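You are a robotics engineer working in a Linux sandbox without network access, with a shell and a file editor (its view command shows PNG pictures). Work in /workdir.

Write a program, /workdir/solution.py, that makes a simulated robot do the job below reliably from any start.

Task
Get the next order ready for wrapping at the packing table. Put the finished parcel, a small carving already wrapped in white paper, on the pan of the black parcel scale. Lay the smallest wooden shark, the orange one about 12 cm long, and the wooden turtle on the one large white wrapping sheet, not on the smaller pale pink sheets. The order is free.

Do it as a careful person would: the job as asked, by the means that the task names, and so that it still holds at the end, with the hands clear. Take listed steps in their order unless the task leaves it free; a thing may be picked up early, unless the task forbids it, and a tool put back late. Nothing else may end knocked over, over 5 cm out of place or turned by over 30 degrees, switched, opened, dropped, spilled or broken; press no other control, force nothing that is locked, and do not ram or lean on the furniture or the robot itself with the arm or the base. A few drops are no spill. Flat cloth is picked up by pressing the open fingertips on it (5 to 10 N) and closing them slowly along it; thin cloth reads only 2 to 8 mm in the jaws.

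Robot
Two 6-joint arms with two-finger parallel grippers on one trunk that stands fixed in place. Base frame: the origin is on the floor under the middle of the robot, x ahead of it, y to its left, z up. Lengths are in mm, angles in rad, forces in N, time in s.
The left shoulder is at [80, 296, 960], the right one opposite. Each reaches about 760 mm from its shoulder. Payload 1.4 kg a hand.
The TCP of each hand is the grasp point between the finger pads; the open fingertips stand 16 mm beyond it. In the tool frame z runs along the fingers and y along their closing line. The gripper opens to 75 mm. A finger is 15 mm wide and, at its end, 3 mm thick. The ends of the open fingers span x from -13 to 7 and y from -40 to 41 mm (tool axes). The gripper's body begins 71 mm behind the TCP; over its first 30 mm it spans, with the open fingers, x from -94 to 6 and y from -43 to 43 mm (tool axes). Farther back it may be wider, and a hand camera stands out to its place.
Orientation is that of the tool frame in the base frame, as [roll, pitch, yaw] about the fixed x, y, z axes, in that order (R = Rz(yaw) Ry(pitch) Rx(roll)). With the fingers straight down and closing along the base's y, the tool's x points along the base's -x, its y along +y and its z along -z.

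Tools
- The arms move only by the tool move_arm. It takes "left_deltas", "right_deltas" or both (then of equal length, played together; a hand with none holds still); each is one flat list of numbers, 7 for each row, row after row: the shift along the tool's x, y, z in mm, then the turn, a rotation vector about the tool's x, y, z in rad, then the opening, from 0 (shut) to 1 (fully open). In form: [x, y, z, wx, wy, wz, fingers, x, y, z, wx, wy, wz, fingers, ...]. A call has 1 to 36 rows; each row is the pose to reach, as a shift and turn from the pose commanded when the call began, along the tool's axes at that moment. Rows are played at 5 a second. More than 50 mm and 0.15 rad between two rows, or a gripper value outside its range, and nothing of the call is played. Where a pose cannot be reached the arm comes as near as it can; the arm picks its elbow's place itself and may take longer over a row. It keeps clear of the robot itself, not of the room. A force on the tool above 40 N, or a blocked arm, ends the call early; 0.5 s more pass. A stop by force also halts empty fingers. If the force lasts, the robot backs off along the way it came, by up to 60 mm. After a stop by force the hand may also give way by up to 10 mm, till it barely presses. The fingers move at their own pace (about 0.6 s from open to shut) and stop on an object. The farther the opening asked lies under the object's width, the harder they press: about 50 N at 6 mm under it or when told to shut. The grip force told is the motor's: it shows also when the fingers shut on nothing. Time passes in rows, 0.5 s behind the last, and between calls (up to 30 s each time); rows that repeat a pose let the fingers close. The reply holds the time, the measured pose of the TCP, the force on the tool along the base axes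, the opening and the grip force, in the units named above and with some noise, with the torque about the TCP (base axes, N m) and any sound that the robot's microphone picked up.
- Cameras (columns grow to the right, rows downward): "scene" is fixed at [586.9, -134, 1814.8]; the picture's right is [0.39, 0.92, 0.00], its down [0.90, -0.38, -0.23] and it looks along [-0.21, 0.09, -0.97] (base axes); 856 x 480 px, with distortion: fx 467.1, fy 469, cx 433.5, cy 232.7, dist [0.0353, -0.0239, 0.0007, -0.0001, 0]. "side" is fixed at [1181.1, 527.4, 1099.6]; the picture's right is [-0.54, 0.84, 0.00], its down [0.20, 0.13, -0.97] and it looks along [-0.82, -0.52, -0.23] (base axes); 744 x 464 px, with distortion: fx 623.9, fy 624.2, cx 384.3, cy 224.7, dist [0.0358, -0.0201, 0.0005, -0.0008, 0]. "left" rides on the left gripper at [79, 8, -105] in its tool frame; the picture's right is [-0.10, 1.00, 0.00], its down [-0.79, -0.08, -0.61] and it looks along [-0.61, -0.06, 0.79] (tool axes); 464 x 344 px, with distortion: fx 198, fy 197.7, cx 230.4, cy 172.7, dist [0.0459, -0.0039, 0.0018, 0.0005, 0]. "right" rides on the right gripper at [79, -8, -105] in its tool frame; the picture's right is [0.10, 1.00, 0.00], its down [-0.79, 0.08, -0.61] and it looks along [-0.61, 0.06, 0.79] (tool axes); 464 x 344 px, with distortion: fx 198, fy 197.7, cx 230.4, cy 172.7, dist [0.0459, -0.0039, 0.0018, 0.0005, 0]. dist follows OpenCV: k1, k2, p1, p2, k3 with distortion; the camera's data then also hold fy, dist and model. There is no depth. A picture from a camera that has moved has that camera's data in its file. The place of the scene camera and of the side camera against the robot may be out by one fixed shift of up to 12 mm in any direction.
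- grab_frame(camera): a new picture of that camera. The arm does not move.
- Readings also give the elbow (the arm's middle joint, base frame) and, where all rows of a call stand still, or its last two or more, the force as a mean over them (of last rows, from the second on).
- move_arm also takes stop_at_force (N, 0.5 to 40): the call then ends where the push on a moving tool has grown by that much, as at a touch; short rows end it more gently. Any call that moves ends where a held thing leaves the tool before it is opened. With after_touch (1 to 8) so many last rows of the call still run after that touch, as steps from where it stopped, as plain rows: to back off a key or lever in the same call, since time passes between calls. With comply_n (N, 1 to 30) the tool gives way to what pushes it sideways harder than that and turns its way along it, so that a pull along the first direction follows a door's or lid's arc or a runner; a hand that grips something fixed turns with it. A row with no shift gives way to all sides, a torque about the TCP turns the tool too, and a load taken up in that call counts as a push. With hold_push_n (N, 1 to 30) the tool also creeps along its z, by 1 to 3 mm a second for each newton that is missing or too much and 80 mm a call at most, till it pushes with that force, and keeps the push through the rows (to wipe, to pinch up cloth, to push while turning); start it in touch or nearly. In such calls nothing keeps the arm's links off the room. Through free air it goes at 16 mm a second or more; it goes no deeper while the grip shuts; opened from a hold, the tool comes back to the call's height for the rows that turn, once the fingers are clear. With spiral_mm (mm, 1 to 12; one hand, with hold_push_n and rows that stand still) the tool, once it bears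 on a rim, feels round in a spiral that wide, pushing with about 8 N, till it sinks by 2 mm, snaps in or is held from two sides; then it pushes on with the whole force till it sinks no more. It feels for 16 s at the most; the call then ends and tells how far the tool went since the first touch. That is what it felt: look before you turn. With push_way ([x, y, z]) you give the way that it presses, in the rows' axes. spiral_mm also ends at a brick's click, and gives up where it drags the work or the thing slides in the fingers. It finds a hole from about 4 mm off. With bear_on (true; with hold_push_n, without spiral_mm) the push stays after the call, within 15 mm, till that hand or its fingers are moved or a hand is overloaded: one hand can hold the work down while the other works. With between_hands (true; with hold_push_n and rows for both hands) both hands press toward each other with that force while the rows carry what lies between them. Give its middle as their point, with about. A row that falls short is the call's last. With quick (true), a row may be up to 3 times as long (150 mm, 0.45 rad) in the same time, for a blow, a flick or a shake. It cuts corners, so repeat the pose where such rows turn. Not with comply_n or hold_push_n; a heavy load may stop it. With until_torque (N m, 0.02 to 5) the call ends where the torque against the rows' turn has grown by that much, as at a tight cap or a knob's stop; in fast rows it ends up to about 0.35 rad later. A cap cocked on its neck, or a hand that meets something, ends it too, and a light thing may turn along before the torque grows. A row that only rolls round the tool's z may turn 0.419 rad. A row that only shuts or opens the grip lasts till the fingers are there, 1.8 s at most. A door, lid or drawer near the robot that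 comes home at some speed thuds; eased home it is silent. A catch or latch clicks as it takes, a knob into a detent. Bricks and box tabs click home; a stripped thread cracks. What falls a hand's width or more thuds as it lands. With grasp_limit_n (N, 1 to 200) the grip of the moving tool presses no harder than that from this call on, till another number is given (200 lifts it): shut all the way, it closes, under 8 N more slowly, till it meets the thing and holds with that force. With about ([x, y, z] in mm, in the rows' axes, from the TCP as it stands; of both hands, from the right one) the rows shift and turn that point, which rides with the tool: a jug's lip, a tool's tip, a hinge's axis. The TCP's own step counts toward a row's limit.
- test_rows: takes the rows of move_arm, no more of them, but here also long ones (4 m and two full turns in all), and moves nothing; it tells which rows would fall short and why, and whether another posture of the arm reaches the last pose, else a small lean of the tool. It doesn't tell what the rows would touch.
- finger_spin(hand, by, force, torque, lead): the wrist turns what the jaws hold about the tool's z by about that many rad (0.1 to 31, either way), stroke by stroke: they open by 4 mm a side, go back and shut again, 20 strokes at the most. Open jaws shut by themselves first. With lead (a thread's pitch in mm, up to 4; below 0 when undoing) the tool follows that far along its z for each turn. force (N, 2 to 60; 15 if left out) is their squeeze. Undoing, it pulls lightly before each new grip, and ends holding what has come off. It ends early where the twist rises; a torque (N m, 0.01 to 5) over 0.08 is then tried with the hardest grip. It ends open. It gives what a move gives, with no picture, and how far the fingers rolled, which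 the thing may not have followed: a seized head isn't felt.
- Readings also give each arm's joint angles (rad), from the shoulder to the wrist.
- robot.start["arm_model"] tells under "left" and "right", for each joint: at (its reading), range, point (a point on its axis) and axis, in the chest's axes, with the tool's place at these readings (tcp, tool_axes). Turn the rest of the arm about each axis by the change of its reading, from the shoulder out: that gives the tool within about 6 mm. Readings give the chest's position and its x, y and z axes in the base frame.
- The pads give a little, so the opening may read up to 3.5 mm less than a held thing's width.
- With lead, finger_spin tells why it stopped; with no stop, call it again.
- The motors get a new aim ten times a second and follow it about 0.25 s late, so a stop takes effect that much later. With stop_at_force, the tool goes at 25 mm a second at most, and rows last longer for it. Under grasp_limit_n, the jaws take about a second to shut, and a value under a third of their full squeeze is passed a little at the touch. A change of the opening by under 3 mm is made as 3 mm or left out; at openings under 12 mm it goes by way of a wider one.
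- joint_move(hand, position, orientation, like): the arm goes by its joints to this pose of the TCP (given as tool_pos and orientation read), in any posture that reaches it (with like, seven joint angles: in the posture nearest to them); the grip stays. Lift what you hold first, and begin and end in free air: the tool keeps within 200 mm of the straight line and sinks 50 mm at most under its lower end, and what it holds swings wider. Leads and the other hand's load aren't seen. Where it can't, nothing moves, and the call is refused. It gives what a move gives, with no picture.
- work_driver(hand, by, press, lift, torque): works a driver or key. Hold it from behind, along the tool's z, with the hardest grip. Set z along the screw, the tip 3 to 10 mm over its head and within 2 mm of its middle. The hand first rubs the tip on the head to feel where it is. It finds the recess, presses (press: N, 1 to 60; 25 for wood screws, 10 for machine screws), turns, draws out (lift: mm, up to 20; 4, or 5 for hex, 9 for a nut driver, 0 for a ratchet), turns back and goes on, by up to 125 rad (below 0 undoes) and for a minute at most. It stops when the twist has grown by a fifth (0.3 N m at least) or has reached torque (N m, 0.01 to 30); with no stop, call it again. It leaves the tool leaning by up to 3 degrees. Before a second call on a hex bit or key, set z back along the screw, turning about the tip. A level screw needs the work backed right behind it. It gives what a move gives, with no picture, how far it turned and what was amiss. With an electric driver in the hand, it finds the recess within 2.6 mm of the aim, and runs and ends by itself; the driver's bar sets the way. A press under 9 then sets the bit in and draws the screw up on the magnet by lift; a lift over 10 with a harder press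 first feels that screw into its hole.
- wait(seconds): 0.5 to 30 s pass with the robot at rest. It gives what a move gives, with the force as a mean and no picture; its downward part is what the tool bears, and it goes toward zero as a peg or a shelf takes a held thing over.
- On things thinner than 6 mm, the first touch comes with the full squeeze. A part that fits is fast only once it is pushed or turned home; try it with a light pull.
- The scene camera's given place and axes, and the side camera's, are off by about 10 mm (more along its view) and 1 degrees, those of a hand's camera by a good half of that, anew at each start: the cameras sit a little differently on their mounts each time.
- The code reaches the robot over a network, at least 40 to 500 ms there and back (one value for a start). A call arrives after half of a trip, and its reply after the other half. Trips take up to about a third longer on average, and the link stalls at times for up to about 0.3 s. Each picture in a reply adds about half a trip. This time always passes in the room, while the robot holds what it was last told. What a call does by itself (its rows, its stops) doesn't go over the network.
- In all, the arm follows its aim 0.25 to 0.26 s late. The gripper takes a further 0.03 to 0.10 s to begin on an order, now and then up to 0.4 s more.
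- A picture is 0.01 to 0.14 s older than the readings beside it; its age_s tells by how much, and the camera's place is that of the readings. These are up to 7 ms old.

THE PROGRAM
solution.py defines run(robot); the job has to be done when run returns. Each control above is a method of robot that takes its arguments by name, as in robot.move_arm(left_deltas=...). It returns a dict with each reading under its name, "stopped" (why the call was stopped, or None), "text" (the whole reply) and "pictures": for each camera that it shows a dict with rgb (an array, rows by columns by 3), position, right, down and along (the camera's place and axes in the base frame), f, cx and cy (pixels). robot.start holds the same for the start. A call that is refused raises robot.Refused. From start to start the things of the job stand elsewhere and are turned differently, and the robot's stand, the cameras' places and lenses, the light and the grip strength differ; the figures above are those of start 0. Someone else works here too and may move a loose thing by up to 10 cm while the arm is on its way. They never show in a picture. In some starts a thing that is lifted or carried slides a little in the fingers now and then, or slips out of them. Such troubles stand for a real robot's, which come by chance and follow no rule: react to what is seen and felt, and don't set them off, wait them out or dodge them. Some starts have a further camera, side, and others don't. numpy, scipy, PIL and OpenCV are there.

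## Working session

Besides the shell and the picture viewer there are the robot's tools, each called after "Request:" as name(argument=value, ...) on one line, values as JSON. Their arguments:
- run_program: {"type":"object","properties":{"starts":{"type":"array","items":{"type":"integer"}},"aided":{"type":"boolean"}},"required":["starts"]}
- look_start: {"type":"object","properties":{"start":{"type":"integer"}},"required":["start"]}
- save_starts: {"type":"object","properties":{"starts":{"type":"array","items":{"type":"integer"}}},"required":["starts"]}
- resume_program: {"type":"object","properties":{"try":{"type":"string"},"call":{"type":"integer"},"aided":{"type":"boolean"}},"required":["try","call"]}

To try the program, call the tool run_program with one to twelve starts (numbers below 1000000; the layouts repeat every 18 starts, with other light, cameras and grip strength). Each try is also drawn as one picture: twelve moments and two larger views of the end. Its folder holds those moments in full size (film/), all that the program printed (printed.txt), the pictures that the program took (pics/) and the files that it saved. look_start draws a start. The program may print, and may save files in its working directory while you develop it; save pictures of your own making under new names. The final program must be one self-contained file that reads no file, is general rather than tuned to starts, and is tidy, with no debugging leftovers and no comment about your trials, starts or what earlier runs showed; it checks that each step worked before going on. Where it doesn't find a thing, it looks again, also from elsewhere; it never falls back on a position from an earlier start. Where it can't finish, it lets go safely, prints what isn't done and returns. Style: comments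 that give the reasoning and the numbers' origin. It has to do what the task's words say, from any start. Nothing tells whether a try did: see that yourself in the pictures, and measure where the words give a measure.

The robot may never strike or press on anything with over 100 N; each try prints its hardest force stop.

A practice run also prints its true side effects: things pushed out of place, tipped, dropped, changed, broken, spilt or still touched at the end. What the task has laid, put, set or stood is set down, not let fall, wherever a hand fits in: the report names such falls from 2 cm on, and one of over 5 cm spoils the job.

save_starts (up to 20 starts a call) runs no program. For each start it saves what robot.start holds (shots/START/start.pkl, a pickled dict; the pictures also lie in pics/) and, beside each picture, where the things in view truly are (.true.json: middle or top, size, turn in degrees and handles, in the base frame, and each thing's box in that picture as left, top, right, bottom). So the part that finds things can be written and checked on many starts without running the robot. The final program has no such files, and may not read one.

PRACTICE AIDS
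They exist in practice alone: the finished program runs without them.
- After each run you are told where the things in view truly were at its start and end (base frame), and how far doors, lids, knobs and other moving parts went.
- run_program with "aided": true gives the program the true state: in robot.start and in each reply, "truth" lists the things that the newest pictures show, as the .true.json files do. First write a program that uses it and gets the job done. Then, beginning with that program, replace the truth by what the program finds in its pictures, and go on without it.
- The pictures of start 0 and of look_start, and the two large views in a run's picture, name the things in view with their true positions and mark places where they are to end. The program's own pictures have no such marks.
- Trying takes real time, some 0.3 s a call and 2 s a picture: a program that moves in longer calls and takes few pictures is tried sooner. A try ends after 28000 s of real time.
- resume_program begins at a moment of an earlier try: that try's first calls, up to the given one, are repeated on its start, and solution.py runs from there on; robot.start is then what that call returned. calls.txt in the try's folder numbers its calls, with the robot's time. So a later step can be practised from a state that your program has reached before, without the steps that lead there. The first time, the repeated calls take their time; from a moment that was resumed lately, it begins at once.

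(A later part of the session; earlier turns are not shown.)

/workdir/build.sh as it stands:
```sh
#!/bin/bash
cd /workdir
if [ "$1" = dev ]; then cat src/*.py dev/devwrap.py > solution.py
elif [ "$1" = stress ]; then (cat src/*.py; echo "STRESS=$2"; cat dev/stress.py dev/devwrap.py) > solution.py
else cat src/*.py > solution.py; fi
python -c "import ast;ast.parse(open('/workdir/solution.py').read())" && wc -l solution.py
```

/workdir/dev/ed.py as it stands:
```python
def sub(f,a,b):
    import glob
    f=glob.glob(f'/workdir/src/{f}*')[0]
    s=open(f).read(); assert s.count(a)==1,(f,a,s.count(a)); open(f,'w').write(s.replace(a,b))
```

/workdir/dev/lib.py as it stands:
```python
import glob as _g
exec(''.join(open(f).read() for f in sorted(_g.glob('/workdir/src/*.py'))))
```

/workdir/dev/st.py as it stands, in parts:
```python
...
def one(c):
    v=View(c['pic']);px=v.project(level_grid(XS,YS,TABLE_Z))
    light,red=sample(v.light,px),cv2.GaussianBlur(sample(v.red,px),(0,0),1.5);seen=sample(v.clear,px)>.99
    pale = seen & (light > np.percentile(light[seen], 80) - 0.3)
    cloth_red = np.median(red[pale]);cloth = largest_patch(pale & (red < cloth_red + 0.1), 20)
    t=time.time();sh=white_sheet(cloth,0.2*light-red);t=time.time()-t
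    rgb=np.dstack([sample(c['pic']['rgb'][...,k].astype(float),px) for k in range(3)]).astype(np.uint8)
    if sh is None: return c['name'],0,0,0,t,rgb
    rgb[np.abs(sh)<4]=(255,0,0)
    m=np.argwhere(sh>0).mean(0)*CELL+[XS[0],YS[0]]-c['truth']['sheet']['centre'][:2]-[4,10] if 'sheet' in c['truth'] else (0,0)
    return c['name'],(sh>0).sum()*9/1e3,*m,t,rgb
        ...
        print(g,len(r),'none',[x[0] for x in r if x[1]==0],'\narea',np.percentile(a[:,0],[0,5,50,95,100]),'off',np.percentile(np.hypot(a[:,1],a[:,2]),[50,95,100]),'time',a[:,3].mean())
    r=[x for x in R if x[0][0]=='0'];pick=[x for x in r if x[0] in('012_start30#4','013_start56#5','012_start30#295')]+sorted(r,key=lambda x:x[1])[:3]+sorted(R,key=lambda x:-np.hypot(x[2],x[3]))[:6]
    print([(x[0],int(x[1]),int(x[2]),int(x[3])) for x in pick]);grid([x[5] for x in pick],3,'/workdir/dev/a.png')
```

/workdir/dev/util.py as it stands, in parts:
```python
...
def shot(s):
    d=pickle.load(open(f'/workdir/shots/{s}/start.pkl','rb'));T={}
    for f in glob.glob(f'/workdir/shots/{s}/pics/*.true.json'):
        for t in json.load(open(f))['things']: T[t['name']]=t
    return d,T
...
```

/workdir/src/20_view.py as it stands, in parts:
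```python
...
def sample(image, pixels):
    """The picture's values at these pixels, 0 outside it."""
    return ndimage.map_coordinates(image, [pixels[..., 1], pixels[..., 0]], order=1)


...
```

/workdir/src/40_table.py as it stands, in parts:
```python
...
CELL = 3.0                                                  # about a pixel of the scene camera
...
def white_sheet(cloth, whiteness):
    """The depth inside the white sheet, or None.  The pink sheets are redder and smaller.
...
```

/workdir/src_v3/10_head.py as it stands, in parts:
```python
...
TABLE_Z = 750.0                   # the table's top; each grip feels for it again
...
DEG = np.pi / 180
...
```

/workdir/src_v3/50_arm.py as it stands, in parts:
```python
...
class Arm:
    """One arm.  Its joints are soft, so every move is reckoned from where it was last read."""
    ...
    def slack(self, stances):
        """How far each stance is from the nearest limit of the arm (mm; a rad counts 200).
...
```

View /workdir/dev/a.png

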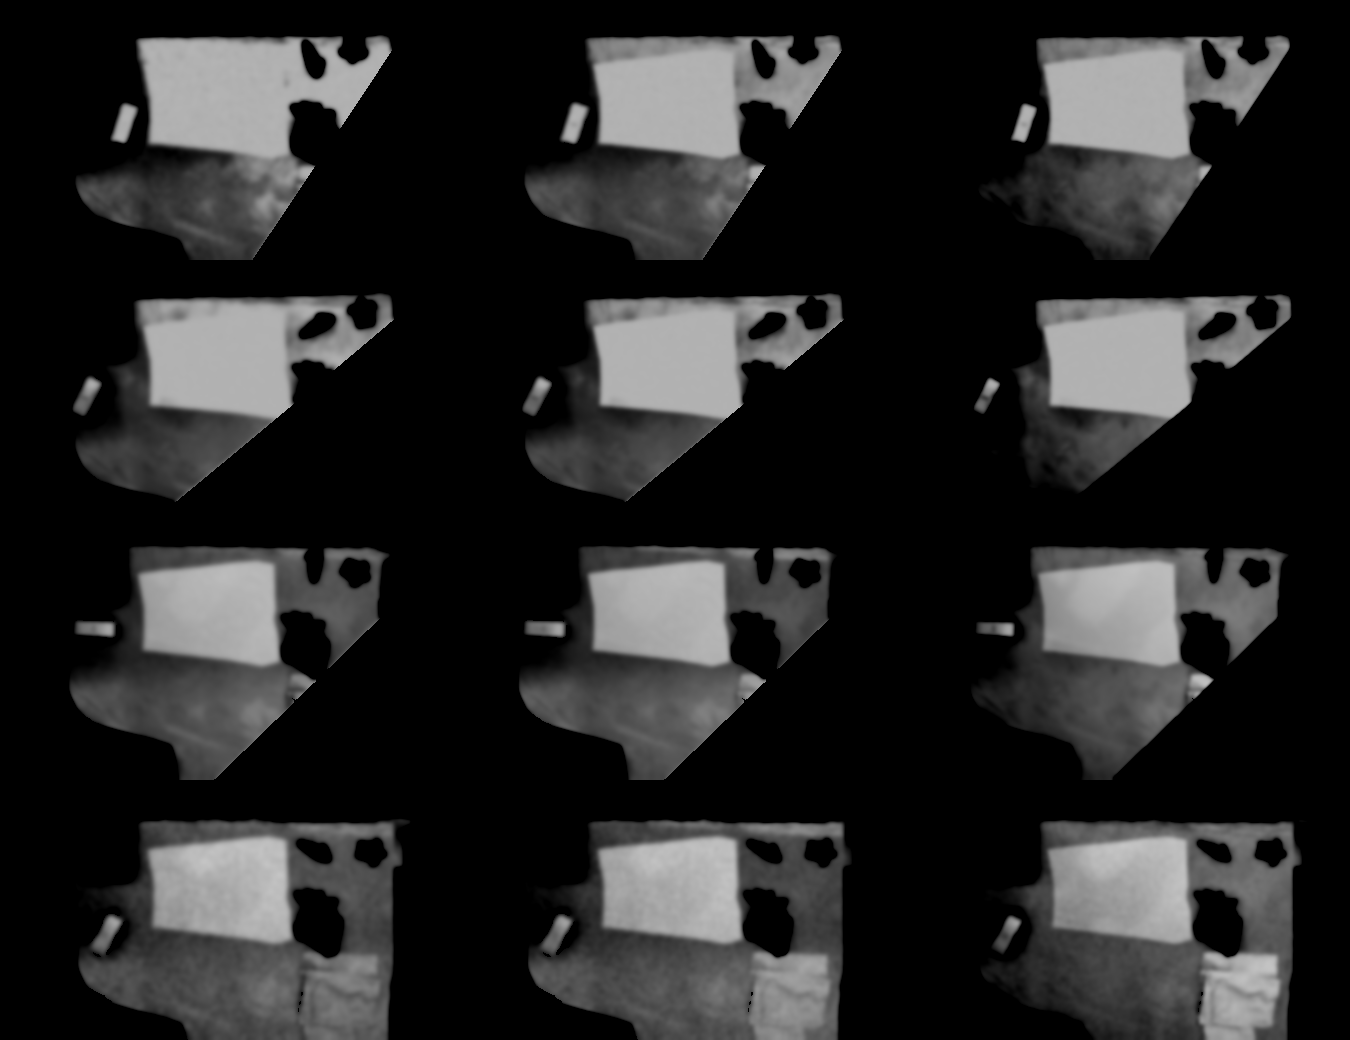

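```bash
cd /workdir; cat > /tmp/e4.py <<'EOF'
import sys;sys.path.insert(0,'/workdir/dev')
from ed import sub
sub('40','''    if not cloth.any():
        return None
    whiteness = cv2.GaussianBlur(whiteness, (0, 0), 2)
    low, high = np.percentile(whiteness[cloth], [45, 92])      # the sheet is a sixth to a half of the cloth in view
    white = (cloth * np.tanh((2 * whiteness - low - high) / (high - low + 1e-3))).astype(np.float32)
''','''    core = ndimage.binary_erosion(cloth, iterations=4)
    if not core.any():
        return None
    # Carried on beyond the cloth, so that the cloth's own border makes no edge.
    whiteness = cv2.GaussianBlur(whiteness, (0, 0), 1.5)[tuple(ndimage.distance_transform_edt(~core, return_indices=True)[1])]
    low, high = np.percentile(whiteness[cloth], [45, 92])      # the sheet is a sixth to a half of the cloth in view
    white = np.tanh((2 * whiteness - low - high) / (high - low + 1e-3)).astype(np.float32)
    steps = cloth * (white - cv2.blur(white, (15, 15)) + 0.02 * white)      # above 0 just inside a white rim
''')
sub('40','''        # The rim counts most: white just inside it, and not white just outside.
        scores = cv2.filter2D(white, -1, 1.1 * inside - cv2.blur(inside, (15, 15)), borderType=cv2.BORDER_CONSTANT)
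''','''        scores = cv2.filter2D(steps, -1, inside, borderType=cv2.BORDER_CONSTANT)
''')
sub('40','within & ndimage.binary_fill_holes(white > 0)','within & ndimage.binary_fill_holes(cloth & (white > 0))')
sub('40','white_sheet(cloth, 0.2 * light - red)','white_sheet(cloth, 0.2 * light + sample(view.paper, pixels))')
EOF
python /tmp/e4.py; sed -i 's/white_sheet(cloth,0.2\*light-red)/white_sheet(cloth,0.2*light+sample(v.paper,px))/' dev/st.py; sed -i "s/sorted(R,key=lambda x:-np.hypot/sorted(r,key=lambda x:-np.hypot/" dev/st.py; export OMP_NUM_THREADS=1 OPENBLAS_NUM_THREADS=1; time python dev/st.py
```

```text
s 58 none ['s2', 's6', 's12', 's15', 's28', 's34', 's38', 's42', 's46', 's52'] 
area [  0.     0.   102.64 116.7  118.92] off [ 25.96 101.93 112.86] time 0.5951696346546042
0 234 none [] 
area [103.75 110.3  118.7  124.02 124.84] off [18.21 41.57 56.34] time 0.5904337014907446
[('012_start30#4', 123, 4, 7), ('012_start30#295', 120, 5, 4), ('013_start56#5', 121, 8, 5), ('013_start38#4', 103, -10, -3), ('013_start38#38', 104, -11, -2), ('013_start38#82', 106, -11, -5), ('009_start14#5', 124, -41, 37), ('009_start14#103', 124, -41, 37), ('009_start14#44', 124, -41, 37), ('009_start14#64', 124, -41, 36), ('009_start14#137', 124, -40, 36), ('007_start7#126', 122, -42, 0)]
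real	1m36.429s
user	3m7.479s
sys	0m0.992s
```

View /workdir/dev/a.png

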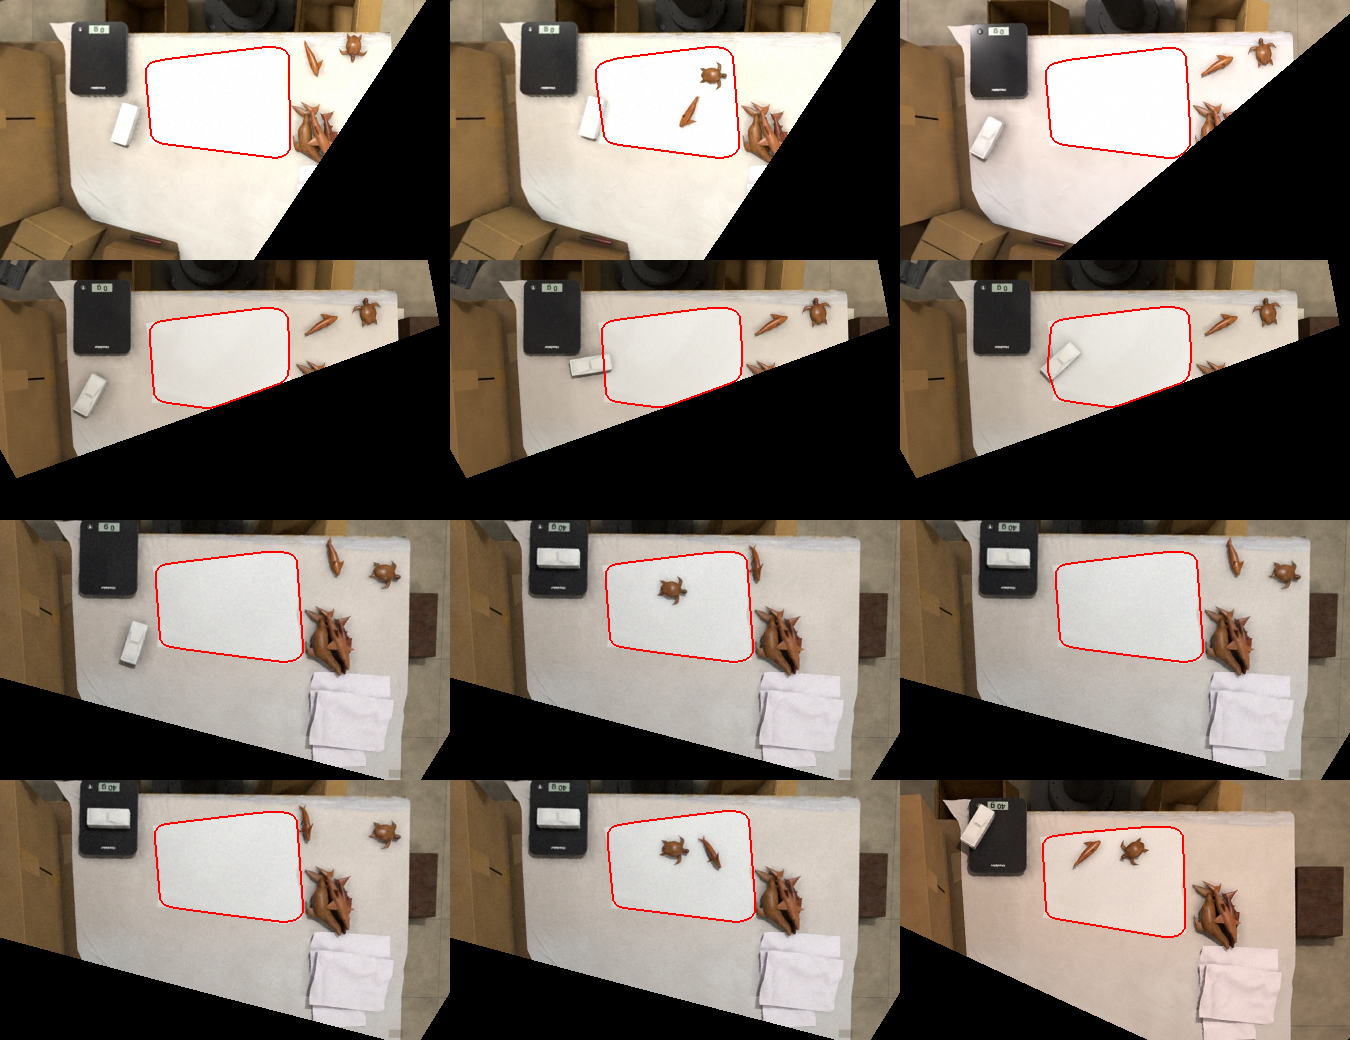

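```bash
cd /workdir; cat > /tmp/e5.py <<'EOF'
import sys;sys.path.insert(0,'/workdir/dev')
from ed import sub
sub('40','np.arange(220, 1000, CELL)','np.arange(190, 1000, CELL)')
sub('60','away.max() - away','away.max(initial=0) - away')
sub('70','''LOOKOUTS = (("left", 400, 480), ("left", 420, 280), ("left", 400, 90), ("right", 400, -90), ("right", 440, -250))''',
'''# Places from which the hands' cameras together cover the table within reach.
LOOKOUTS = (("left", 400, 480), ("left", 420, 280), ("left", 400, 90),
            ("right", 400, -90), ("right", 440, -250), ("right", 520, -170))''')
EOF
python /tmp/e5.py; ./build.sh dev; python - <<'EOF'
import sys;sys.path.insert(0,'/workdir/dev')
from util import *
from lib import *
class R: start=shot(0)[0]
for s,x,y in LOOKOUTS: print(s,x,y,Arm(R,s).slack(np.array([x, y, TABLE_Z + 220, 0, 5 * DEG, 0])))
EOF
```

```text
1246 solution.py
left 400 480 36.17413078282992
left 420 280 47.4329173610148
left 400 90 27.865994959819986
right 400 -90 27.80129298269265
right 440 -250 37.401592422437034
right 520 -170 -39.16496975511694
```

Request:
run_program(starts=[25,30,26,38,100,101,102,103], aided=true)

```text
start 25: the program ran to its end; ended at 221 s after 144 calls; force stops 0; side effects: none; picture: runs/015_start25/film.png
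truly, at the start (base frame, mm): carving wrapped in paper middle [620.0, -237.0, 766.0], turned 130.0 degrees; parcel scale pan top [447.0, -300.0, 767.0], turned -90.0 degrees; wooden orange shark carving middle [434.0, 315.0, 768.0], turned -151.0 degrees; white wrapping sheet middle [565.0, 49.0, 750.0], its own corners [[414.0, 248.0, 750.0], [448.0, -174.0, 750.0], [685.0, -157.0, 750.0], [717.0, 270.0, 751.0]], 100% lying open; wooden turtle carving middle [557.0, 518.0, 762.0], turned 42.0 degrees; parcel scale tare button middle [343.0, -355.0, 764.0], slid to -0.0 (shut 0.0, open 2.0); parcel scale middle [430.0, -300.0, 757.0], turned -90.0 degrees; large sealed carton middle [656.0, -597.0, 885.0], turned -86.0 degrees; wooden pale shark carving middle [652.0, 352.0, 781.0], turned 18.0 degrees; wooden humpback whale carving middle [666.0, 329.0, 769.0], turned 19.0 degrees
truly, at the end (base frame, mm): carving wrapped in paper middle [444.0, -305.0, 782.0], turned 178.0 degrees; parcel scale pan top [447.0, -300.0, 767.0], turned -90.0 degrees; wooden orange shark carving middle [509.0, -57.0, 768.0], turned 140.0 degrees; white wrapping sheet middle [562.0, 38.0, 750.0], its own corners [[410.0, 236.0, 750.0], [445.0, -186.0, 750.0], [682.0, -168.0, 750.0], [713.0, 259.0, 751.0]], 100% lying open; wooden turtle carving middle [501.0, 73.0, 762.0], turned -58.0 degrees; parcel scale tare button middle [343.0, -355.0, 764.0], slid to -0.0 (shut 0.0, open 2.0); parcel scale middle [430.0, -300.0, 757.0], turned -90.0 degrees
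truly, parts that move: parcel scale tare button slides from 0 (shut) to 2 (open) mm: -0 at the start, -0 to -0 on the way, -0 at the end; tall table carton front long flap turns from 0 (shut) to 110 (open) degrees: -0 at the start, -0 to -0 on the way, -0 at the end; tall table carton first short flap turns from 0 (shut) to 110 (open) degrees: -0 at the start, -0 to -0 on the way, -0 at the end; flat table carton front long flap turns from 0 (shut) to 110 (open) degrees: -0 at the start, -0 to -0 on the way, -0 at the end; flat table carton second short flap turns from 0 (shut) to 110 (open) degrees: -0 at the start, -0 to -0 on the way, -0 at the end; tall table carton back long flap turns from 0 (shut) to 110 (open) degrees: -0 at the start, -0 to -0 on the way, -0 at the end
Done: the parcel is on the scale, the shark and the turtle are on the white sheet.

start 30: the program ran to its end; ended at 194 s after 127 calls; force stops 0; side effects: none; picture: runs/015_start30/film.png
truly, at the start (base frame, mm): carving wrapped in paper middle [577.0, -217.0, 766.0], turned 162.0 degrees; parcel scale pan top [397.0, -300.0, 767.0], turned -90.0 degrees; wooden orange shark carving middle [379.0, 341.0, 768.0], turned 21.0 degrees; white wrapping sheet middle [515.0, 49.0, 750.0], its own corners [[364.0, 248.0, 750.0], [398.0, -174.0, 750.0], [635.0, -157.0, 750.0], [667.0, 270.0, 751.0]], 100% lying open; wooden turtle carving middle [348.0, 461.0, 762.0], turned -4.0 degrees; parcel scale tare button middle [293.0, -355.0, 764.0], slid to -0.0 (shut 0.0, open 2.0); parcel scale middle [380.0, -300.0, 757.0], turned -90.0 degrees; wooden pale shark carving middle [602.0, 352.0, 781.0], turned 18.0 degrees; wooden humpback whale carving middle [616.0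, 329.0, 769.0], turned 19.0 degrees; wooden dark shark carving middle [625.0, 387.0, 764.0], turned 7.0 degrees; large sealed carton middle [606.0, -597.0, 885.0], turned -86.0 degrees
truly, at the end (base frame, mm): carving wrapped in paper middle [394.0, -299.0, 782.0], turned 179.0 degrees; parcel scale pan top [397.0, -300.0, 767.0], turned -90.0 degrees; wooden orange shark carving middle [470.0, -28.0, 768.0], turned -75.0 degrees; white wrapping sheet middle [515.0, 49.0, 750.0], its own corners [[364.0, 248.0, 750.0], [398.0, -174.0, 750.0], [635.0, -157.0, 750.0], [667.0, 270.0, 751.0]], 100% lying open; wooden turtle carving middle [449.0, 149.0, 762.0], turned -61.0 degrees; parcel scale tare button middle [293.0, -355.0, 764.0], slid to -0.0 (shut 0.0, open 2.0); parcel scale middle [380.0, -300.0, 757.0], turned -90.0 degrees; large sealed carton middle [606.0, -597.0, 885.0], turned -86.0 degrees
truly, parts that move: parcel scale tare button slides from 0 (shut) to 2 (open) mm: -0 at the start, -0 to -0 on the way, -0 at the end; tall table carton front long flap turns from 0 (shut) to 110 (open) degrees: -0 at the start, -0 to -0 on the way, -0 at the end; tall table carton second short flap turns from 0 (shut) to 110 (open) degrees: -0 at the start, -0 to -0 on the way, -0 at the end; tall table carton first short flap turns from 0 (shut) to 110 (open) degrees: -0 at the start, -0 to -0 on the way, -0 at the end; flat table carton front long flap turns from 0 (shut) to 110 (open) degrees: -0 at the start, -0 to -0 on the way, -0 at the end; tall table carton back long flap turns from 0 (shut) to 110 (open) degrees: -0 at the start, -0 to -0 on the way, -0 at the end; flat table carton second short flap turns from 0 (shut) to 110 (open) degrees: -0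 at the start, -0 to -0 on the way, -0 at the end; deep floor carton second short flap turns from 0 (shut) to 112 (open) degrees: 112 at the start, 112 to 112 on the way, 112 at the end
Done: the parcel is on the scale, the shark and the turtle are on the white sheet.

start 26: the program ran to its end; ended at 289 s after 176 calls; force stops 0; side effects: none; picture: runs/015_start26/film.png
truly, at the start (base frame, mm): carving wrapped in paper middle [705.0, -290.0, 766.0], turned -29.0 degrees; parcel scale pan top [447.0, -300.0, 767.0], turned -90.0 degrees; wooden orange shark carving middle [438.0, 333.0, 768.0], turned 62.0 degrees; white wrapping sheet middle [565.0, 49.0, 750.0], its own corners [[414.0, 248.0, 750.0], [448.0, -174.0, 750.0], [685.0, -157.0, 750.0], [717.0, 270.0, 751.0]], 100% lying open; wooden turtle carving middle [446.0, 502.0, 762.0], turned 80.0 degrees; parcel scale tare button middle [343.0, -355.0, 764.0], slid to -0.0 (shut 0.0, open 2.0); parcel scale middle [430.0, -300.0, 757.0], turned -90.0 degrees; wooden pale shark carving middle [652.0, 352.0, 781.0], turned 18.0 degrees; wooden humpback whale carving middle [666.0, 329.0, 769.0], turned 19.0 degrees; wooden dark shark carving middle [675.0, 387.0, 764.0], turned 7.0 degrees; large sealed carton middle [656.0, -597.0, 885.0], turned -86.0 degrees
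truly, at the end (base frame, mm): carving wrapped in paper middle [451.0, -296.0, 783.0], turned 0.0 degrees; parcel scale pan top [447.0, -300.0, 767.0], turned -90.0 degrees; wooden orange shark carving middle [526.0, -13.0, 768.0], turned -55.0 degrees; white wrapping sheet middle [573.0, 53.0, 750.0], its own corners [[430.0, 258.0, 750.0], [447.0, -165.0, 750.0], [685.0, -158.0, 750.0], [734.0, 268.0, 751.0]], 100% lying open; wooden turtle carving middle [520.0, 150.0, 762.0], turned 92.0 degrees; parcel scale tare button middle [343.0, -355.0, 764.0], slid to -0.0 (shut 0.0, open 2.0); parcel scale middle [430.0, -300.0, 757.0], turned -90.0 degrees
truly, parts that move: parcel scale tare button slides from 0 (shut) to 2 (open) mm: -0 at the start, -0 to -0 on the way, -0 at the end; tall table carton front long flap turns from 0 (shut) to 110 (open) degrees: -0 at the start, -0 to -0 on the way, -0 at the end; tall table carton second short flap turns from 0 (shut) to 110 (open) degrees: -0 at the start, -0 to -0 on the way, -0 at the end; tall table carton first short flap turns from 0 (shut) to 110 (open) degrees: -0 at the start, -0 to -0 on the way, -0 at the end; tall table carton back long flap turns from 0 (shut) to 110 (open) degrees: -0 at the start, -0 to -0 on the way, -0 at the end; flat table carton front long flap turns from 0 (shut) to 110 (open) degrees: -0 at the start, -0 to -0 on the way, -0 at the end; flat table carton second short flap turns from 0 (shut) to 110 (open) degrees: -0 at the start, -0 to -0 on the way, -0 at the end
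parcel: the fingers came down on something
turtle: it slipped out of the fingers
Done: the parcel is on the scale, the shark and the turtle are on the white sheet.

start 38: the program ran to its end; ended at 238 s after 166 calls; force stops 0; side effects: none; picture: runs/015_start38/film.png
truly, at the start (base frame, mm): carving wrapped in paper middle [610.0, -335.0, 766.0], turned 151.0 degrees; parcel scale pan top [397.0, -300.0, 767.0], turned -90.0 degrees; wooden orange shark carving middle [402.0, 343.0, 768.0], turned 119.0 degrees; white wrapping sheet middle [515.0, 49.0, 750.0], its own corners [[364.0, 248.0, 750.0], [398.0, -174.0, 750.0], [635.0, -157.0, 750.0], [667.0, 270.0, 751.0]], 100% lying open; wooden turtle carving middle [370.0, 485.0, 762.0], turned -169.0 degrees; parcel scale tare button middle [293.0, -355.0, 764.0], slid to -0.0 (shut 0.0, open 2.0); parcel scale middle [380.0, -300.0, 757.0], turned -90.0 degrees; wooden humpback whale carving middle [616.0, 329.0, 769.0], turned 19.0 degrees; wooden pale shark carving middle [602.0, 352.0, 781.0], turned 18.0 degrees; large sealed carton middle [606.0, -597.0, 885.0], turned -86.0 degrees; wooden dark shark carving middle [625.0, 387.0, 764.0], turned 7.0 degrees
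truly, at the end (base frame, mm): carving wrapped in paper middle [396.0, -302.0, 782.0], turned 90.0 degrees; parcel scale pan top [397.0, -300.0, 767.0], turned -90.0 degrees; wooden orange shark carving middle [467.0, -10.0, 768.0], turned 77.0 degrees; white wrapping sheet middle [514.0, 50.0, 750.0], its own corners [[359.0, 246.0, 750.0], [400.0, -176.0, 750.0], [637.0, -154.0, 750.0], [661.0, 273.0, 751.0]], 100% lying open; wooden turtle carving middle [464.0, 120.0, 762.0], turned 104.0 degrees; parcel scale tare button middle [293.0, -355.0, 764.0], slid to -0.0 (shut 0.0, open 2.0); parcel scale middle [380.0, -300.0, 757.0], turned -90.0 degrees; large sealed carton middle [606.0, -597.0, 885.0], turned -86.0 degrees
truly, parts that move: parcel scale tare button slides from 0 (shut) to 2 (open) mm: -0 at the start, -0 to -0 on the way, -0 at the end; tall table carton front long flap turns from 0 (shut) to 110 (open) degrees: -0 at the start, -0 to -0 on the way, -0 at the end; tall table carton first short flap turns from 0 (shut) to 110 (open) degrees: -0 at the start, -0 to -0 on the way, -0 at the end; tall table carton back long flap turns from 0 (shut) to 110 (open) degrees: -0 at the start, -0 to -0 on the way, -0 at the end; tall table carton second short flap turns from 0 (shut) to 110 (open) degrees: -0 at the start, -0 to -0 on the way, -0 at the end; flat table carton front long flap turns from 0 (shut) to 110 (open) degrees: -0 at the start, -0 to -0 on the way, -0 at the end; flat table carton back long flap turns from 0 (shut) to 110 (open) degrees: -0 at the start, -0 to -0 on the way, -0 at the end
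turtle: it is no longer where it was
turtle: it slipped out of the fingers
Done: the parcel is on the scale, the shark and the turtle are on the white sheet.

start 100: the program ran to its end; ended at 225 s after 137 calls; force stops 0; side effects: none; picture: runs/015_start100/film.png
truly, at the start (base frame, mm): carving wrapped in paper middle [579.0, -326.0, 766.0], turned -88.0 degrees; parcel scale pan top [397.0, -300.0, 767.0], turned -90.0 degrees; wooden orange shark carving middle [387.0, 372.0, 768.0], turned 10.0 degrees; white wrapping sheet middle [515.0, 49.0, 750.0], its own corners [[364.0, 248.0, 750.0], [398.0, -174.0, 750.0], [635.0, -157.0, 750.0], [667.0, 270.0, 751.0]], 100% lying open; wooden turtle carving middle [395.0, 468.0, 762.0], turned -80.0 degrees; parcel scale tare button middle [293.0, -355.0, 764.0], slid to -0.0 (shut 0.0, open 2.0); parcel scale middle [380.0, -300.0, 757.0], turned -90.0 degrees; wooden pale shark carving middle [602.0, 352.0, 781.0], turned 18.0 degrees; large sealed carton middle [606.0, -597.0, 885.0], turned -86.0 degrees; wooden humpback whale carving middle [616.0, 329.0, 769.0], turned 19.0 degrees
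truly, at the end (base frame, mm): carving wrapped in paper middle [397.0, -298.0, 782.0], turned 179.0 degrees; parcel scale pan top [397.0, -300.0, 767.0], turned -90.0 degrees; wooden orange shark carving middle [467.0, -12.0, 768.0], turned 80.0 degrees; white wrapping sheet middle [515.0, 49.0, 750.0], its own corners [[363.0, 248.0, 750.0], [398.0, -174.0, 750.0], [635.0, -157.0, 750.0], [666.0, 270.0, 751.0]], 100% lying open; wooden turtle carving middle [455.0, 152.0, 762.0], turned 78.0 degrees; parcel scale tare button middle [293.0, -355.0, 764.0], slid to -0.0 (shut 0.0, open 2.0); parcel scale middle [380.0, -300.0, 757.0], turned -90.0 degrees; large sealed carton middle [606.0, -597.0, 885.0], turned -86.0 degrees
truly, parts that move: parcel scale tare button slides from 0 (shut) to 2 (open) mm: -0 at the start, -0 to -0 on the way, -0 at the end; tall table carton front long flap turns from 0 (shut) to 110 (open) degrees: -0 at the start, -0 to -0 on the way, -0 at the end; tall table carton second short flap turns from 0 (shut) to 110 (open) degrees: -0 at the start, -0 to -0 on the way, -0 at the end; tall table carton first short flap turns from 0 (shut) to 110 (open) degrees: -0 at the start, -0 to -0 on the way, -0 at the end; tall table carton back long flap turns from 0 (shut) to 110 (open) degrees: -0 at the start, -0 to -0 on the way, -0 at the end; flat table carton front long flap turns from 0 (shut) to 110 (open) degrees: -0 at the start, -0 to -0 on the way, -0 at the end
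Done: the parcel is on the scale, the shark and the turtle are on the white sheet.

start 101: the program ran to its end; ended at 240 s after 139 calls; force stops 0; side effects: none; picture: runs/015_start101/film.png
truly, at the start (base frame, mm): carving wrapped in paper middle [642.0, -313.0, 766.0], turned 148.0 degrees; parcel scale pan top [447.0, -300.0, 767.0], turned -90.0 degrees; wooden orange shark carving middle [409.0, 375.0, 768.0], turned 119.0 degrees; white wrapping sheet middle [565.0, 49.0, 750.0], its own corners [[414.0, 248.0, 750.0], [448.0, -174.0, 750.0], [685.0, -157.0, 750.0], [717.0, 270.0, 751.0]], 100% lying open; wooden turtle carving middle [493.0, 524.0, 762.0], turned -104.0 degrees; parcel scale tare button middle [343.0, -355.0, 764.0], slid to -0.0 (shut 0.0, open 2.0); parcel scale middle [430.0, -300.0, 757.0], turned -90.0 degrees; wooden pale shark carving middle [652.0, 352.0, 781.0], turned 18.0 degrees; wooden humpback whale carving middle [666.0, 329.0, 769.0], turned 19.0 degrees; large sealed carton middle [656.0, -597.0, 885.0], turned -86.0 degrees; wooden dark shark carving middle [675.0, 387.0, 764.0], turned 7.0 degrees
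truly, at the end (base frame, mm): carving wrapped in paper middle [445.0, -299.0, 782.0], turned 90.0 degrees; parcel scale pan top [447.0, -300.0, 767.0], turned -90.0 degrees; wooden orange shark carving middle [516.0, 67.0, 768.0], turned -131.0 degrees; white wrapping sheet middle [565.0, 49.0, 750.0], its own corners [[412.0, 246.0, 750.0], [449.0, -175.0, 750.0], [686.0, -156.0, 750.0], [715.0, 271.0, 751.0]], 100% lying open; wooden turtle carving middle [618.0, 156.0, 762.0], turned -179.0 degrees; parcel scale tare button middle [343.0, -355.0, 764.0], slid to -0.0 (shut 0.0, open 2.0); parcel scale middle [430.0, -300.0, 757.0], turned -90.0 degrees
truly, parts that move: parcel scale tare button slides from 0 (shut) to 2 (open) mm: -0 at the start, -0 to -0 on the way, -0 at the end; tall table carton front long flap turns from 0 (shut) to 110 (open) degrees: -0 at the start, -0 to -0 on the way, -0 at the end; tall table carton second short flap turns from 0 (shut) to 110 (open) degrees: -0 at the start, -0 to -0 on the way, -0 at the end; tall table carton first short flap turns from 0 (shut) to 110 (open) degrees: -0 at the start, -0 to -0 on the way, -0 at the end; tall table carton back long flap turns from 0 (shut) to 110 (open) degrees: -0 at the start, -0 to -0 on the way, -0 at the end; flat table carton front long flap turns from 0 (shut) to 110 (open) degrees: -0 at the start, -0 to -0 on the way, -0 at the end
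Done: the parcel is on the scale, the shark and the turtle are on the white sheet.

start 102: the program ran to its end; ended at 240 s after 148 calls; force stops 0; side effects: none; picture: runs/015_start102/film.png
truly, at the start (base frame, mm): carving wrapped in paper middle [577.0, -217.0, 766.0], turned 162.0 degrees; parcel scale pan top [397.0, -300.0, 767.0], turned -90.0 degrees; wooden orange shark carving middle [379.0, 341.0, 768.0], turned 21.0 degrees; white wrapping sheet middle [515.0, 49.0, 750.0], its own corners [[364.0, 248.0, 750.0], [398.0, -174.0, 750.0], [635.0, -157.0, 750.0], [667.0, 270.0, 751.0]], 100% lying open; wooden turtle carving middle [348.0, 461.0, 762.0], turned -4.0 degrees; parcel scale tare button middle [293.0, -355.0, 764.0], slid to -0.0 (shut 0.0, open 2.0); parcel scale middle [380.0, -300.0, 757.0], turned -90.0 degrees; large sealed carton middle [606.0, -597.0, 885.0], turned -86.0 degrees
truly, at the end (base frame, mm): carving wrapped in paper middle [394.0, -301.0, 782.0], turned 180.0 degrees; parcel scale pan top [397.0, -300.0, 767.0], turned -90.0 degrees; wooden orange shark carving middle [482.0, -22.0, 768.0], turned -60.0 degrees; white wrapping sheet middle [515.0, 49.0, 750.0], its own corners [[364.0, 248.0, 750.0], [398.0, -174.0, 750.0], [635.0, -157.0, 750.0], [667.0, 270.0, 751.0]], 100% lying open; wooden turtle carving middle [459.0, 106.0, 762.0], turned -60.0 degrees; parcel scale tare button middle [293.0, -355.0, 764.0], slid to -0.0 (shut 0.0, open 2.0); parcel scale middle [380.0, -300.0, 757.0], turned -90.0 degrees; large sealed carton middle [606.0, -597.0, 885.0], turned -86.0 degrees
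truly, parts that move: parcel scale tare button slides from 0 (shut) to 2 (open) mm: -0 at the start, -0 to -0 on the way, -0 at the end; tall table carton front long flap turns from 0 (shut) to 110 (open) degrees: -0 at the start, -0 to -0 on the way, -0 at the end; tall table carton second short flap turns from 0 (shut) to 110 (open) degrees: -0 at the start, -0 to -0 on the way, -0 at the end; tall table carton first short flap turns from 0 (shut) to 110 (open) degrees: -0 at the start, -0 to -0 on the way, -0 at the end; flat table carton front long flap turns from 0 (shut) to 110 (open) degrees: -0 at the start, -0 to -0 on the way, -0 at the end; tall table carton back long flap turns from 0 (shut) to 110 (open) degrees: -0 at the start, -0 to -0 on the way, -0 at the end; flat table carton second short flap turns from 0 (shut) to 110 (open) degrees: -0 at the start, -0 to -0 on the way, -0 at the end; deep floor carton second short flap turns from 0 (shut) to 112 (open) degrees: 112 at the start, 112 to 112 on the way, 112 at the end
turtle: it is no longer where it was
Done: the parcel is on the scale, the shark and the turtle are on the white sheet.

start 103: the program ran to its end; ended at 1039 s after 446 calls; force stops 0; side effects: none; picture: runs/015_start103/film.png
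truly, at the start (base frame, mm): carving wrapped in paper middle [641.0, -248.0, 766.0], turned -51.0 degrees; parcel scale pan top [447.0, -300.0, 767.0], turned -90.0 degrees; wooden orange shark carving middle [456.0, 342.0, 768.0], turned -24.0 degrees; white wrapping sheet middle [565.0, 49.0, 750.0], its own corners [[414.0, 248.0, 750.0], [448.0, -174.0, 750.0], [685.0, -157.0, 750.0], [717.0, 270.0, 751.0]], 100% lying open; wooden turtle carving middle [471.0, 529.0, 762.0], turned -71.0 degrees; parcel scale tare button middle [343.0, -355.0, 764.0], slid to -0.0 (shut 0.0, open 2.0); parcel scale middle [430.0, -300.0, 757.0], turned -90.0 degrees; large sealed carton middle [656.0, -597.0, 885.0], turned -86.0 degrees; wooden pale shark carving middle [652.0, 352.0, 781.0], turned 18.0 degrees; wooden humpback whale carving middle [666.0, 329.0, 769.0], turned 19.0 degrees
truly, at the end (base frame, mm): carving wrapped in paper middle [383.0, -284.0, 780.0], turned -82.0 degrees; parcel scale pan top [447.0, -300.0, 767.0], turned -90.0 degrees; wooden orange shark carving middle [527.0, 5.0, 768.0], turned -62.0 degrees; white wrapping sheet middle [567.0, 44.0, 750.0], its own corners [[424.0, 249.0, 750.0], [441.0, -174.0, 750.0], [679.0, -167.0, 750.0], [728.0, 259.0, 751.0]], 100% lying open; wooden turtle carving middle [527.0, 149.0, 762.0], turned 53.0 degrees; parcel scale middle [430.0, -300.0, 757.0], turned -90.0 degrees; parcel scale tare button middle [343.0, -355.0, 764.0], slid to -0.0 (shut 0.0, open 2.0); wooden humpback whale carving middle [666.0, 329.0, 769.0], turned 19.0 degrees; wooden pale shark carving middle [652.0, 352.0, 781.0], turned 18.0 degrees; large sealed carton middle [656.0, -597.0, 885.0], turned -86.0 degrees
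truly, parts that move: parcel scale tare button slides from 0 (shut) to 2 (open) mm: -0 at the start, -0 to -0 on the way, -0 at the end; tall table carton front long flap turns from 0 (shut) to 110 (open) degrees: -0 at the start, -0 to -0 on the way, -0 at the end; tall table carton second short flap turns from 0 (shut) to 110 (open) degrees: -0 at the start, -0 to -0 on the way, -0 at the end; tall table carton first short flap turns from 0 (shut) to 110 (open) degrees: -0 at the start, -0 to -0 on the way, -0 at the end; flat table carton front long flap turns from 0 (shut) to 110 (open) degrees: -0 at the start, -0 to -0 on the way, -0 at the end; flat table carton second short flap turns from 0 (shut) to 110 (open) degrees: -0 at the start, -0 to -0 on the way, -0 at the end; tall table carton back long flap turns from 0 (shut) to 110 (open) degrees: -0 at the start, -0 to -0 on the way, -0 at the end
parcel: it is out of reach
parcel: it is no longer where it was
looking round: it is out of reach
looking round: it is out of reach
looking round: it is out of reach
looking round: it is out of reach
looking round: it is out of reach
looking round: it is out of reach
looking round: it is out of reach
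looking round: it is out of reach
looking round: it is out of reach
looking round: it is out of reach
looking round: it is out of reach
looking round: it is out of reach
looking round: it is out of reach
looking round: it is out of reach
Not done: the parcel is not in its place
```

```bash
cd /workdir; python dev/track.py 015; python dev/tell.py 015_start103 sight,grip,survey 0 220 | cut -c1-260
```

```text
015_start25 high {'parcel': 51, 'shark': 37, 'turtle': 39} pan miss [-3 -5] sheet [ -3 -11] scale [0 0]
015_start26 high {'parcel': 44, 'shark': 37, 'turtle': 38} pan miss [4 4] sheet [8 4] scale [0 0]
015_start30 high {'parcel': 50, 'shark': 31, 'turtle': 34} pan miss [-3  1] sheet [0 0] scale [0 0]
015_start38 high {'parcel': 51, 'shark': 33, 'turtle': 36} pan miss [-1 -2] sheet [-1  1] scale [0 0] 
    #97 turtle moved [370, 485, 762, -169, 1]->[407, 402, 762, -170, 1]
015_start100 high {'parcel': 50, 'shark': 33, 'turtle': 35} pan miss [0 2] sheet [0 0] scale [0 0]
015_start101 high {'parcel': 51, 'shark': 37, 'turtle': 39} pan miss [-2  1] sheet [0 0] scale [0 0]
015_start102 high {'parcel': 49, 'shark': 36, 'turtle': 37} pan miss [-3 -1] sheet [0 0] scale [0 0] 
    #101 turtle moved [348, 461, 762, -4, 1]->[381, 381, 762, 1, 1]
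015_start103 high {'parcel': 49, 'shark': 38, 'turtle': 37} pan miss [-64  16] sheet [ 2 -5] scale [0 0] 
    #166 parcel moved [450, -296, 783, -82, 2]->[383, -284, 780, -82, 2]
5 survey [('scale', [471.0, -223.0, 750.0], np.float64(-89.8)), ('parcel', [651.0, -194.0, 750.0], np.float64(129.5)), ('shark', [460.0, 384.0, 750.0], np.float64(-23.2)), ('turtle', [471.0, 583.0, 750.0], np.float64(-70.8))] [0. 0. 0.]
6 survey [('scale', [448.0, -254.0, 750.0], np.float64(0.8)), ('parcel', [651.0, -194.0, 750.0], np.float64(129.5)), ('shark', [460.0, 384.0, 750.0], np.float64(-23.3)), ('turtle', [471.0, 584.0, 750.0], np.float64(-70.9))] [0. 0. 0.]
12 sight scale exp [ 447.5 -253.8  750. ] 0.8 seen [ 430.7 -304.9  746.2] 3.9 0.71 slant [-0.1  2.8] 0.58 true [430.0, -300.0] -90.0
12 grip l shark 3.9 [-6.1  0.  20.7  0.  25.   0. ]
12 grip r shark 3333.3 None
15 sight shark exp [443.3 333.2 750. ] -23.3 seen [454.6 338.4 754.7] -20.8 0.93 slant [ 0.2 -0. ] 0.62 true [456.0, 342.0] -24.0
15 grip l shark 3.3 [-6.1  0.  20.7  0.  25.   0. ]
17 sight shark exp [454.6 338.4 754.7] -20.8 seen [456.8 339.6 756.5] -20.7 0.96 slant [-0.4  0.9] 0.6 true [456.0, 342.0] -24.0
19 sight shark exp [456.8 339.6 756.5] -20.7 seen [455.2 338.6 755.1] -21.2 0.93 slant [-0.2  1. ] true [456.0, 342.0] -24.0
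23 sight shark exp [455.2 338.6 755.1] -21.2 seen [453.6 338.1 751.5] -20.5 0.80 slant [-0.3  0.3] true [456.0, 342.0] -24.0
30 sight shark exp [453.6 338.1 751.5] -20.5 seen [454.1 337.8 750.9] -20.2 0.79 slant [ 0.1 -0.1] true [456.0, 342.0] -24.0
63 survey [('scale', [442.0, -299.0, 750.0], np.float64(0.8)), ('parcel', [645.0, -240.0, 750.0], np.float64(-50.5)), ('shark', [526.0, 6.0, 750.0], np.float64(-58.1)), ('turtle', [466.0, 538.0, 750.0], np.float64(-70.7))] [ -5.5 -45.9   0. ]
63 grip l turtle 0.6 [ -1.3  -0.   20.  180.    5.    0. ]
63 grip r turtle 3333.3 None
66 sight turtle exp [465.8 537.6 750. ] -70.7 seen [473.4 536.2 751.4] -68.2 0.95 slant [ 1.5 -0.7] 0.6 true [471.0, 529.0] -71.0
66 grip l turtle 0.3 [ -1.3  -0.   20.  180.    5.    0. ]
68 sight turtle exp [473.4 536.2 751.4] -68.2 seen [472.9 535.4 751.5] -68.3 0.93 slant [ 1.9 -1.1] 0.61 true [471.0, 529.0] -71.0
70 sight turtle exp [472.9 535.4 751.5] -68.3 seen [471.4 538.8 751. ] -68.0 0.95 slant [ 2.  -1.3] true [471.0, 529.0] -71.0
73 sight turtle exp [471.4 538.8 751. ] -68.0 seen [471.3 540.7 750.9] -67.9 0.88 slant [ 1.7 -1.4] true [471.0, 529.0] -71.0
110 survey [('scale', [473.0, -272.0, 750.0], np.float64(-89.5)), ('parcel', [653.0, -241.0, 750.0], np.float64(129.6)), ('shark', [534.0, 1.0, 750.0], np.float64(-60.3)), ('turtle', [534.0, 148.0, 750.0], np.float64(53.3))] [  2.2 -47.2   0. ]
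113 sight scale exp [ 473.3 -271.8  750. ] -89.5 seen [ 431.  -302.5  745.5] 4.1 0.68 slant [-0.4  2.8] 0.57 true [430.0, -300.0] -90.0
113 grip l parcel 3333.3 None
113 grip r parcel 5.0 [  7.6   1.3  25.1 180.   30.    5. ]
117 sight parcel exp [ 610.9 -272.   750. ] 129.6 seen [ 642.2 -242.8  740.9] 132.2 0.88 slant [-2.8  3.8] 0.61 true [641.0, -248.0] -51.0
117 grip r parcel 8.6 [ 10.2   2.7  24.4 187.   40.    5. ]
119 sight parcel exp [ 642.2 -242.8  740.9] 132.2 seen [ 639.6 -246.5  745.5] 132.9 0.85 slant [-0.8  3.7] 0.63 true [641.0, -248.0] -51.0
122 sight parcel exp [ 639.6 -246.5  745.5] 132.9 seen [ 644.1 -250.5  740.6] 131.2 0.90 slant [-2.7  3.1] 0.62 true [641.0, -248.0] -51.0
125 sight parcel exp [ 644.1 -250.5  740.6] 131.2 seen [ 643.8 -252.3  742.1] 130.6 0.82 slant [-3.4  3. ] 0.57 true [641.0, -248.0] -51.0
156 survey [('scale', [431.0, -296.0, 750.0], np.float64(89.5)), ('parcel', [424.0, -315.0, 767.0], np.float64(99.0)), ('shark', [491.0, -30.0, 750.0], np.float64(-60.3)), ('turtle', [492.0, 117.0, 750.0], np.float64(53.4))] [-40.1 -77.9   0. ]
159 sight scale exp [ 431.1 -295.9  750. ] 89.5 seen [ 426.6 -300.4  745.4] 4.1 0.75 slant [-0.2  2.7] 0.54 true [430.0, -300.0] -90.0
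159 grip l parcel 48.8 [ 46.2   6.6  28.2 180.   45.   16. ]
159 grip r parcel 0.7 [  0.   0.  24. 180.   0.   0.]
162 sight parcel exp [ 419.8 -319.7  767. ] 99.0 seen [ 440.5 -282.3  770.7] 100.8 0.87 slant [-2.2  1.3] 0.55 true [450.0, -296.0] -82.0
162 grip r parcel 0.0 [  0.   0.  24. 180.   0.   0.]
165 sight parcel exp [ 440.5 -282.3  770.7] 100.8 seen [ 442.8 -278.9  766.7] 101.6 0.90 slant [-4.9  1.1] 0.53 true [450.0, -296.0] -82.0
167 sight parcel exp [ 442.8 -278.9  766.7] 101.6 seen None 0.55 slant [-4.9  1.1] 0.52 true [383.0, -284.0] -82.0
```

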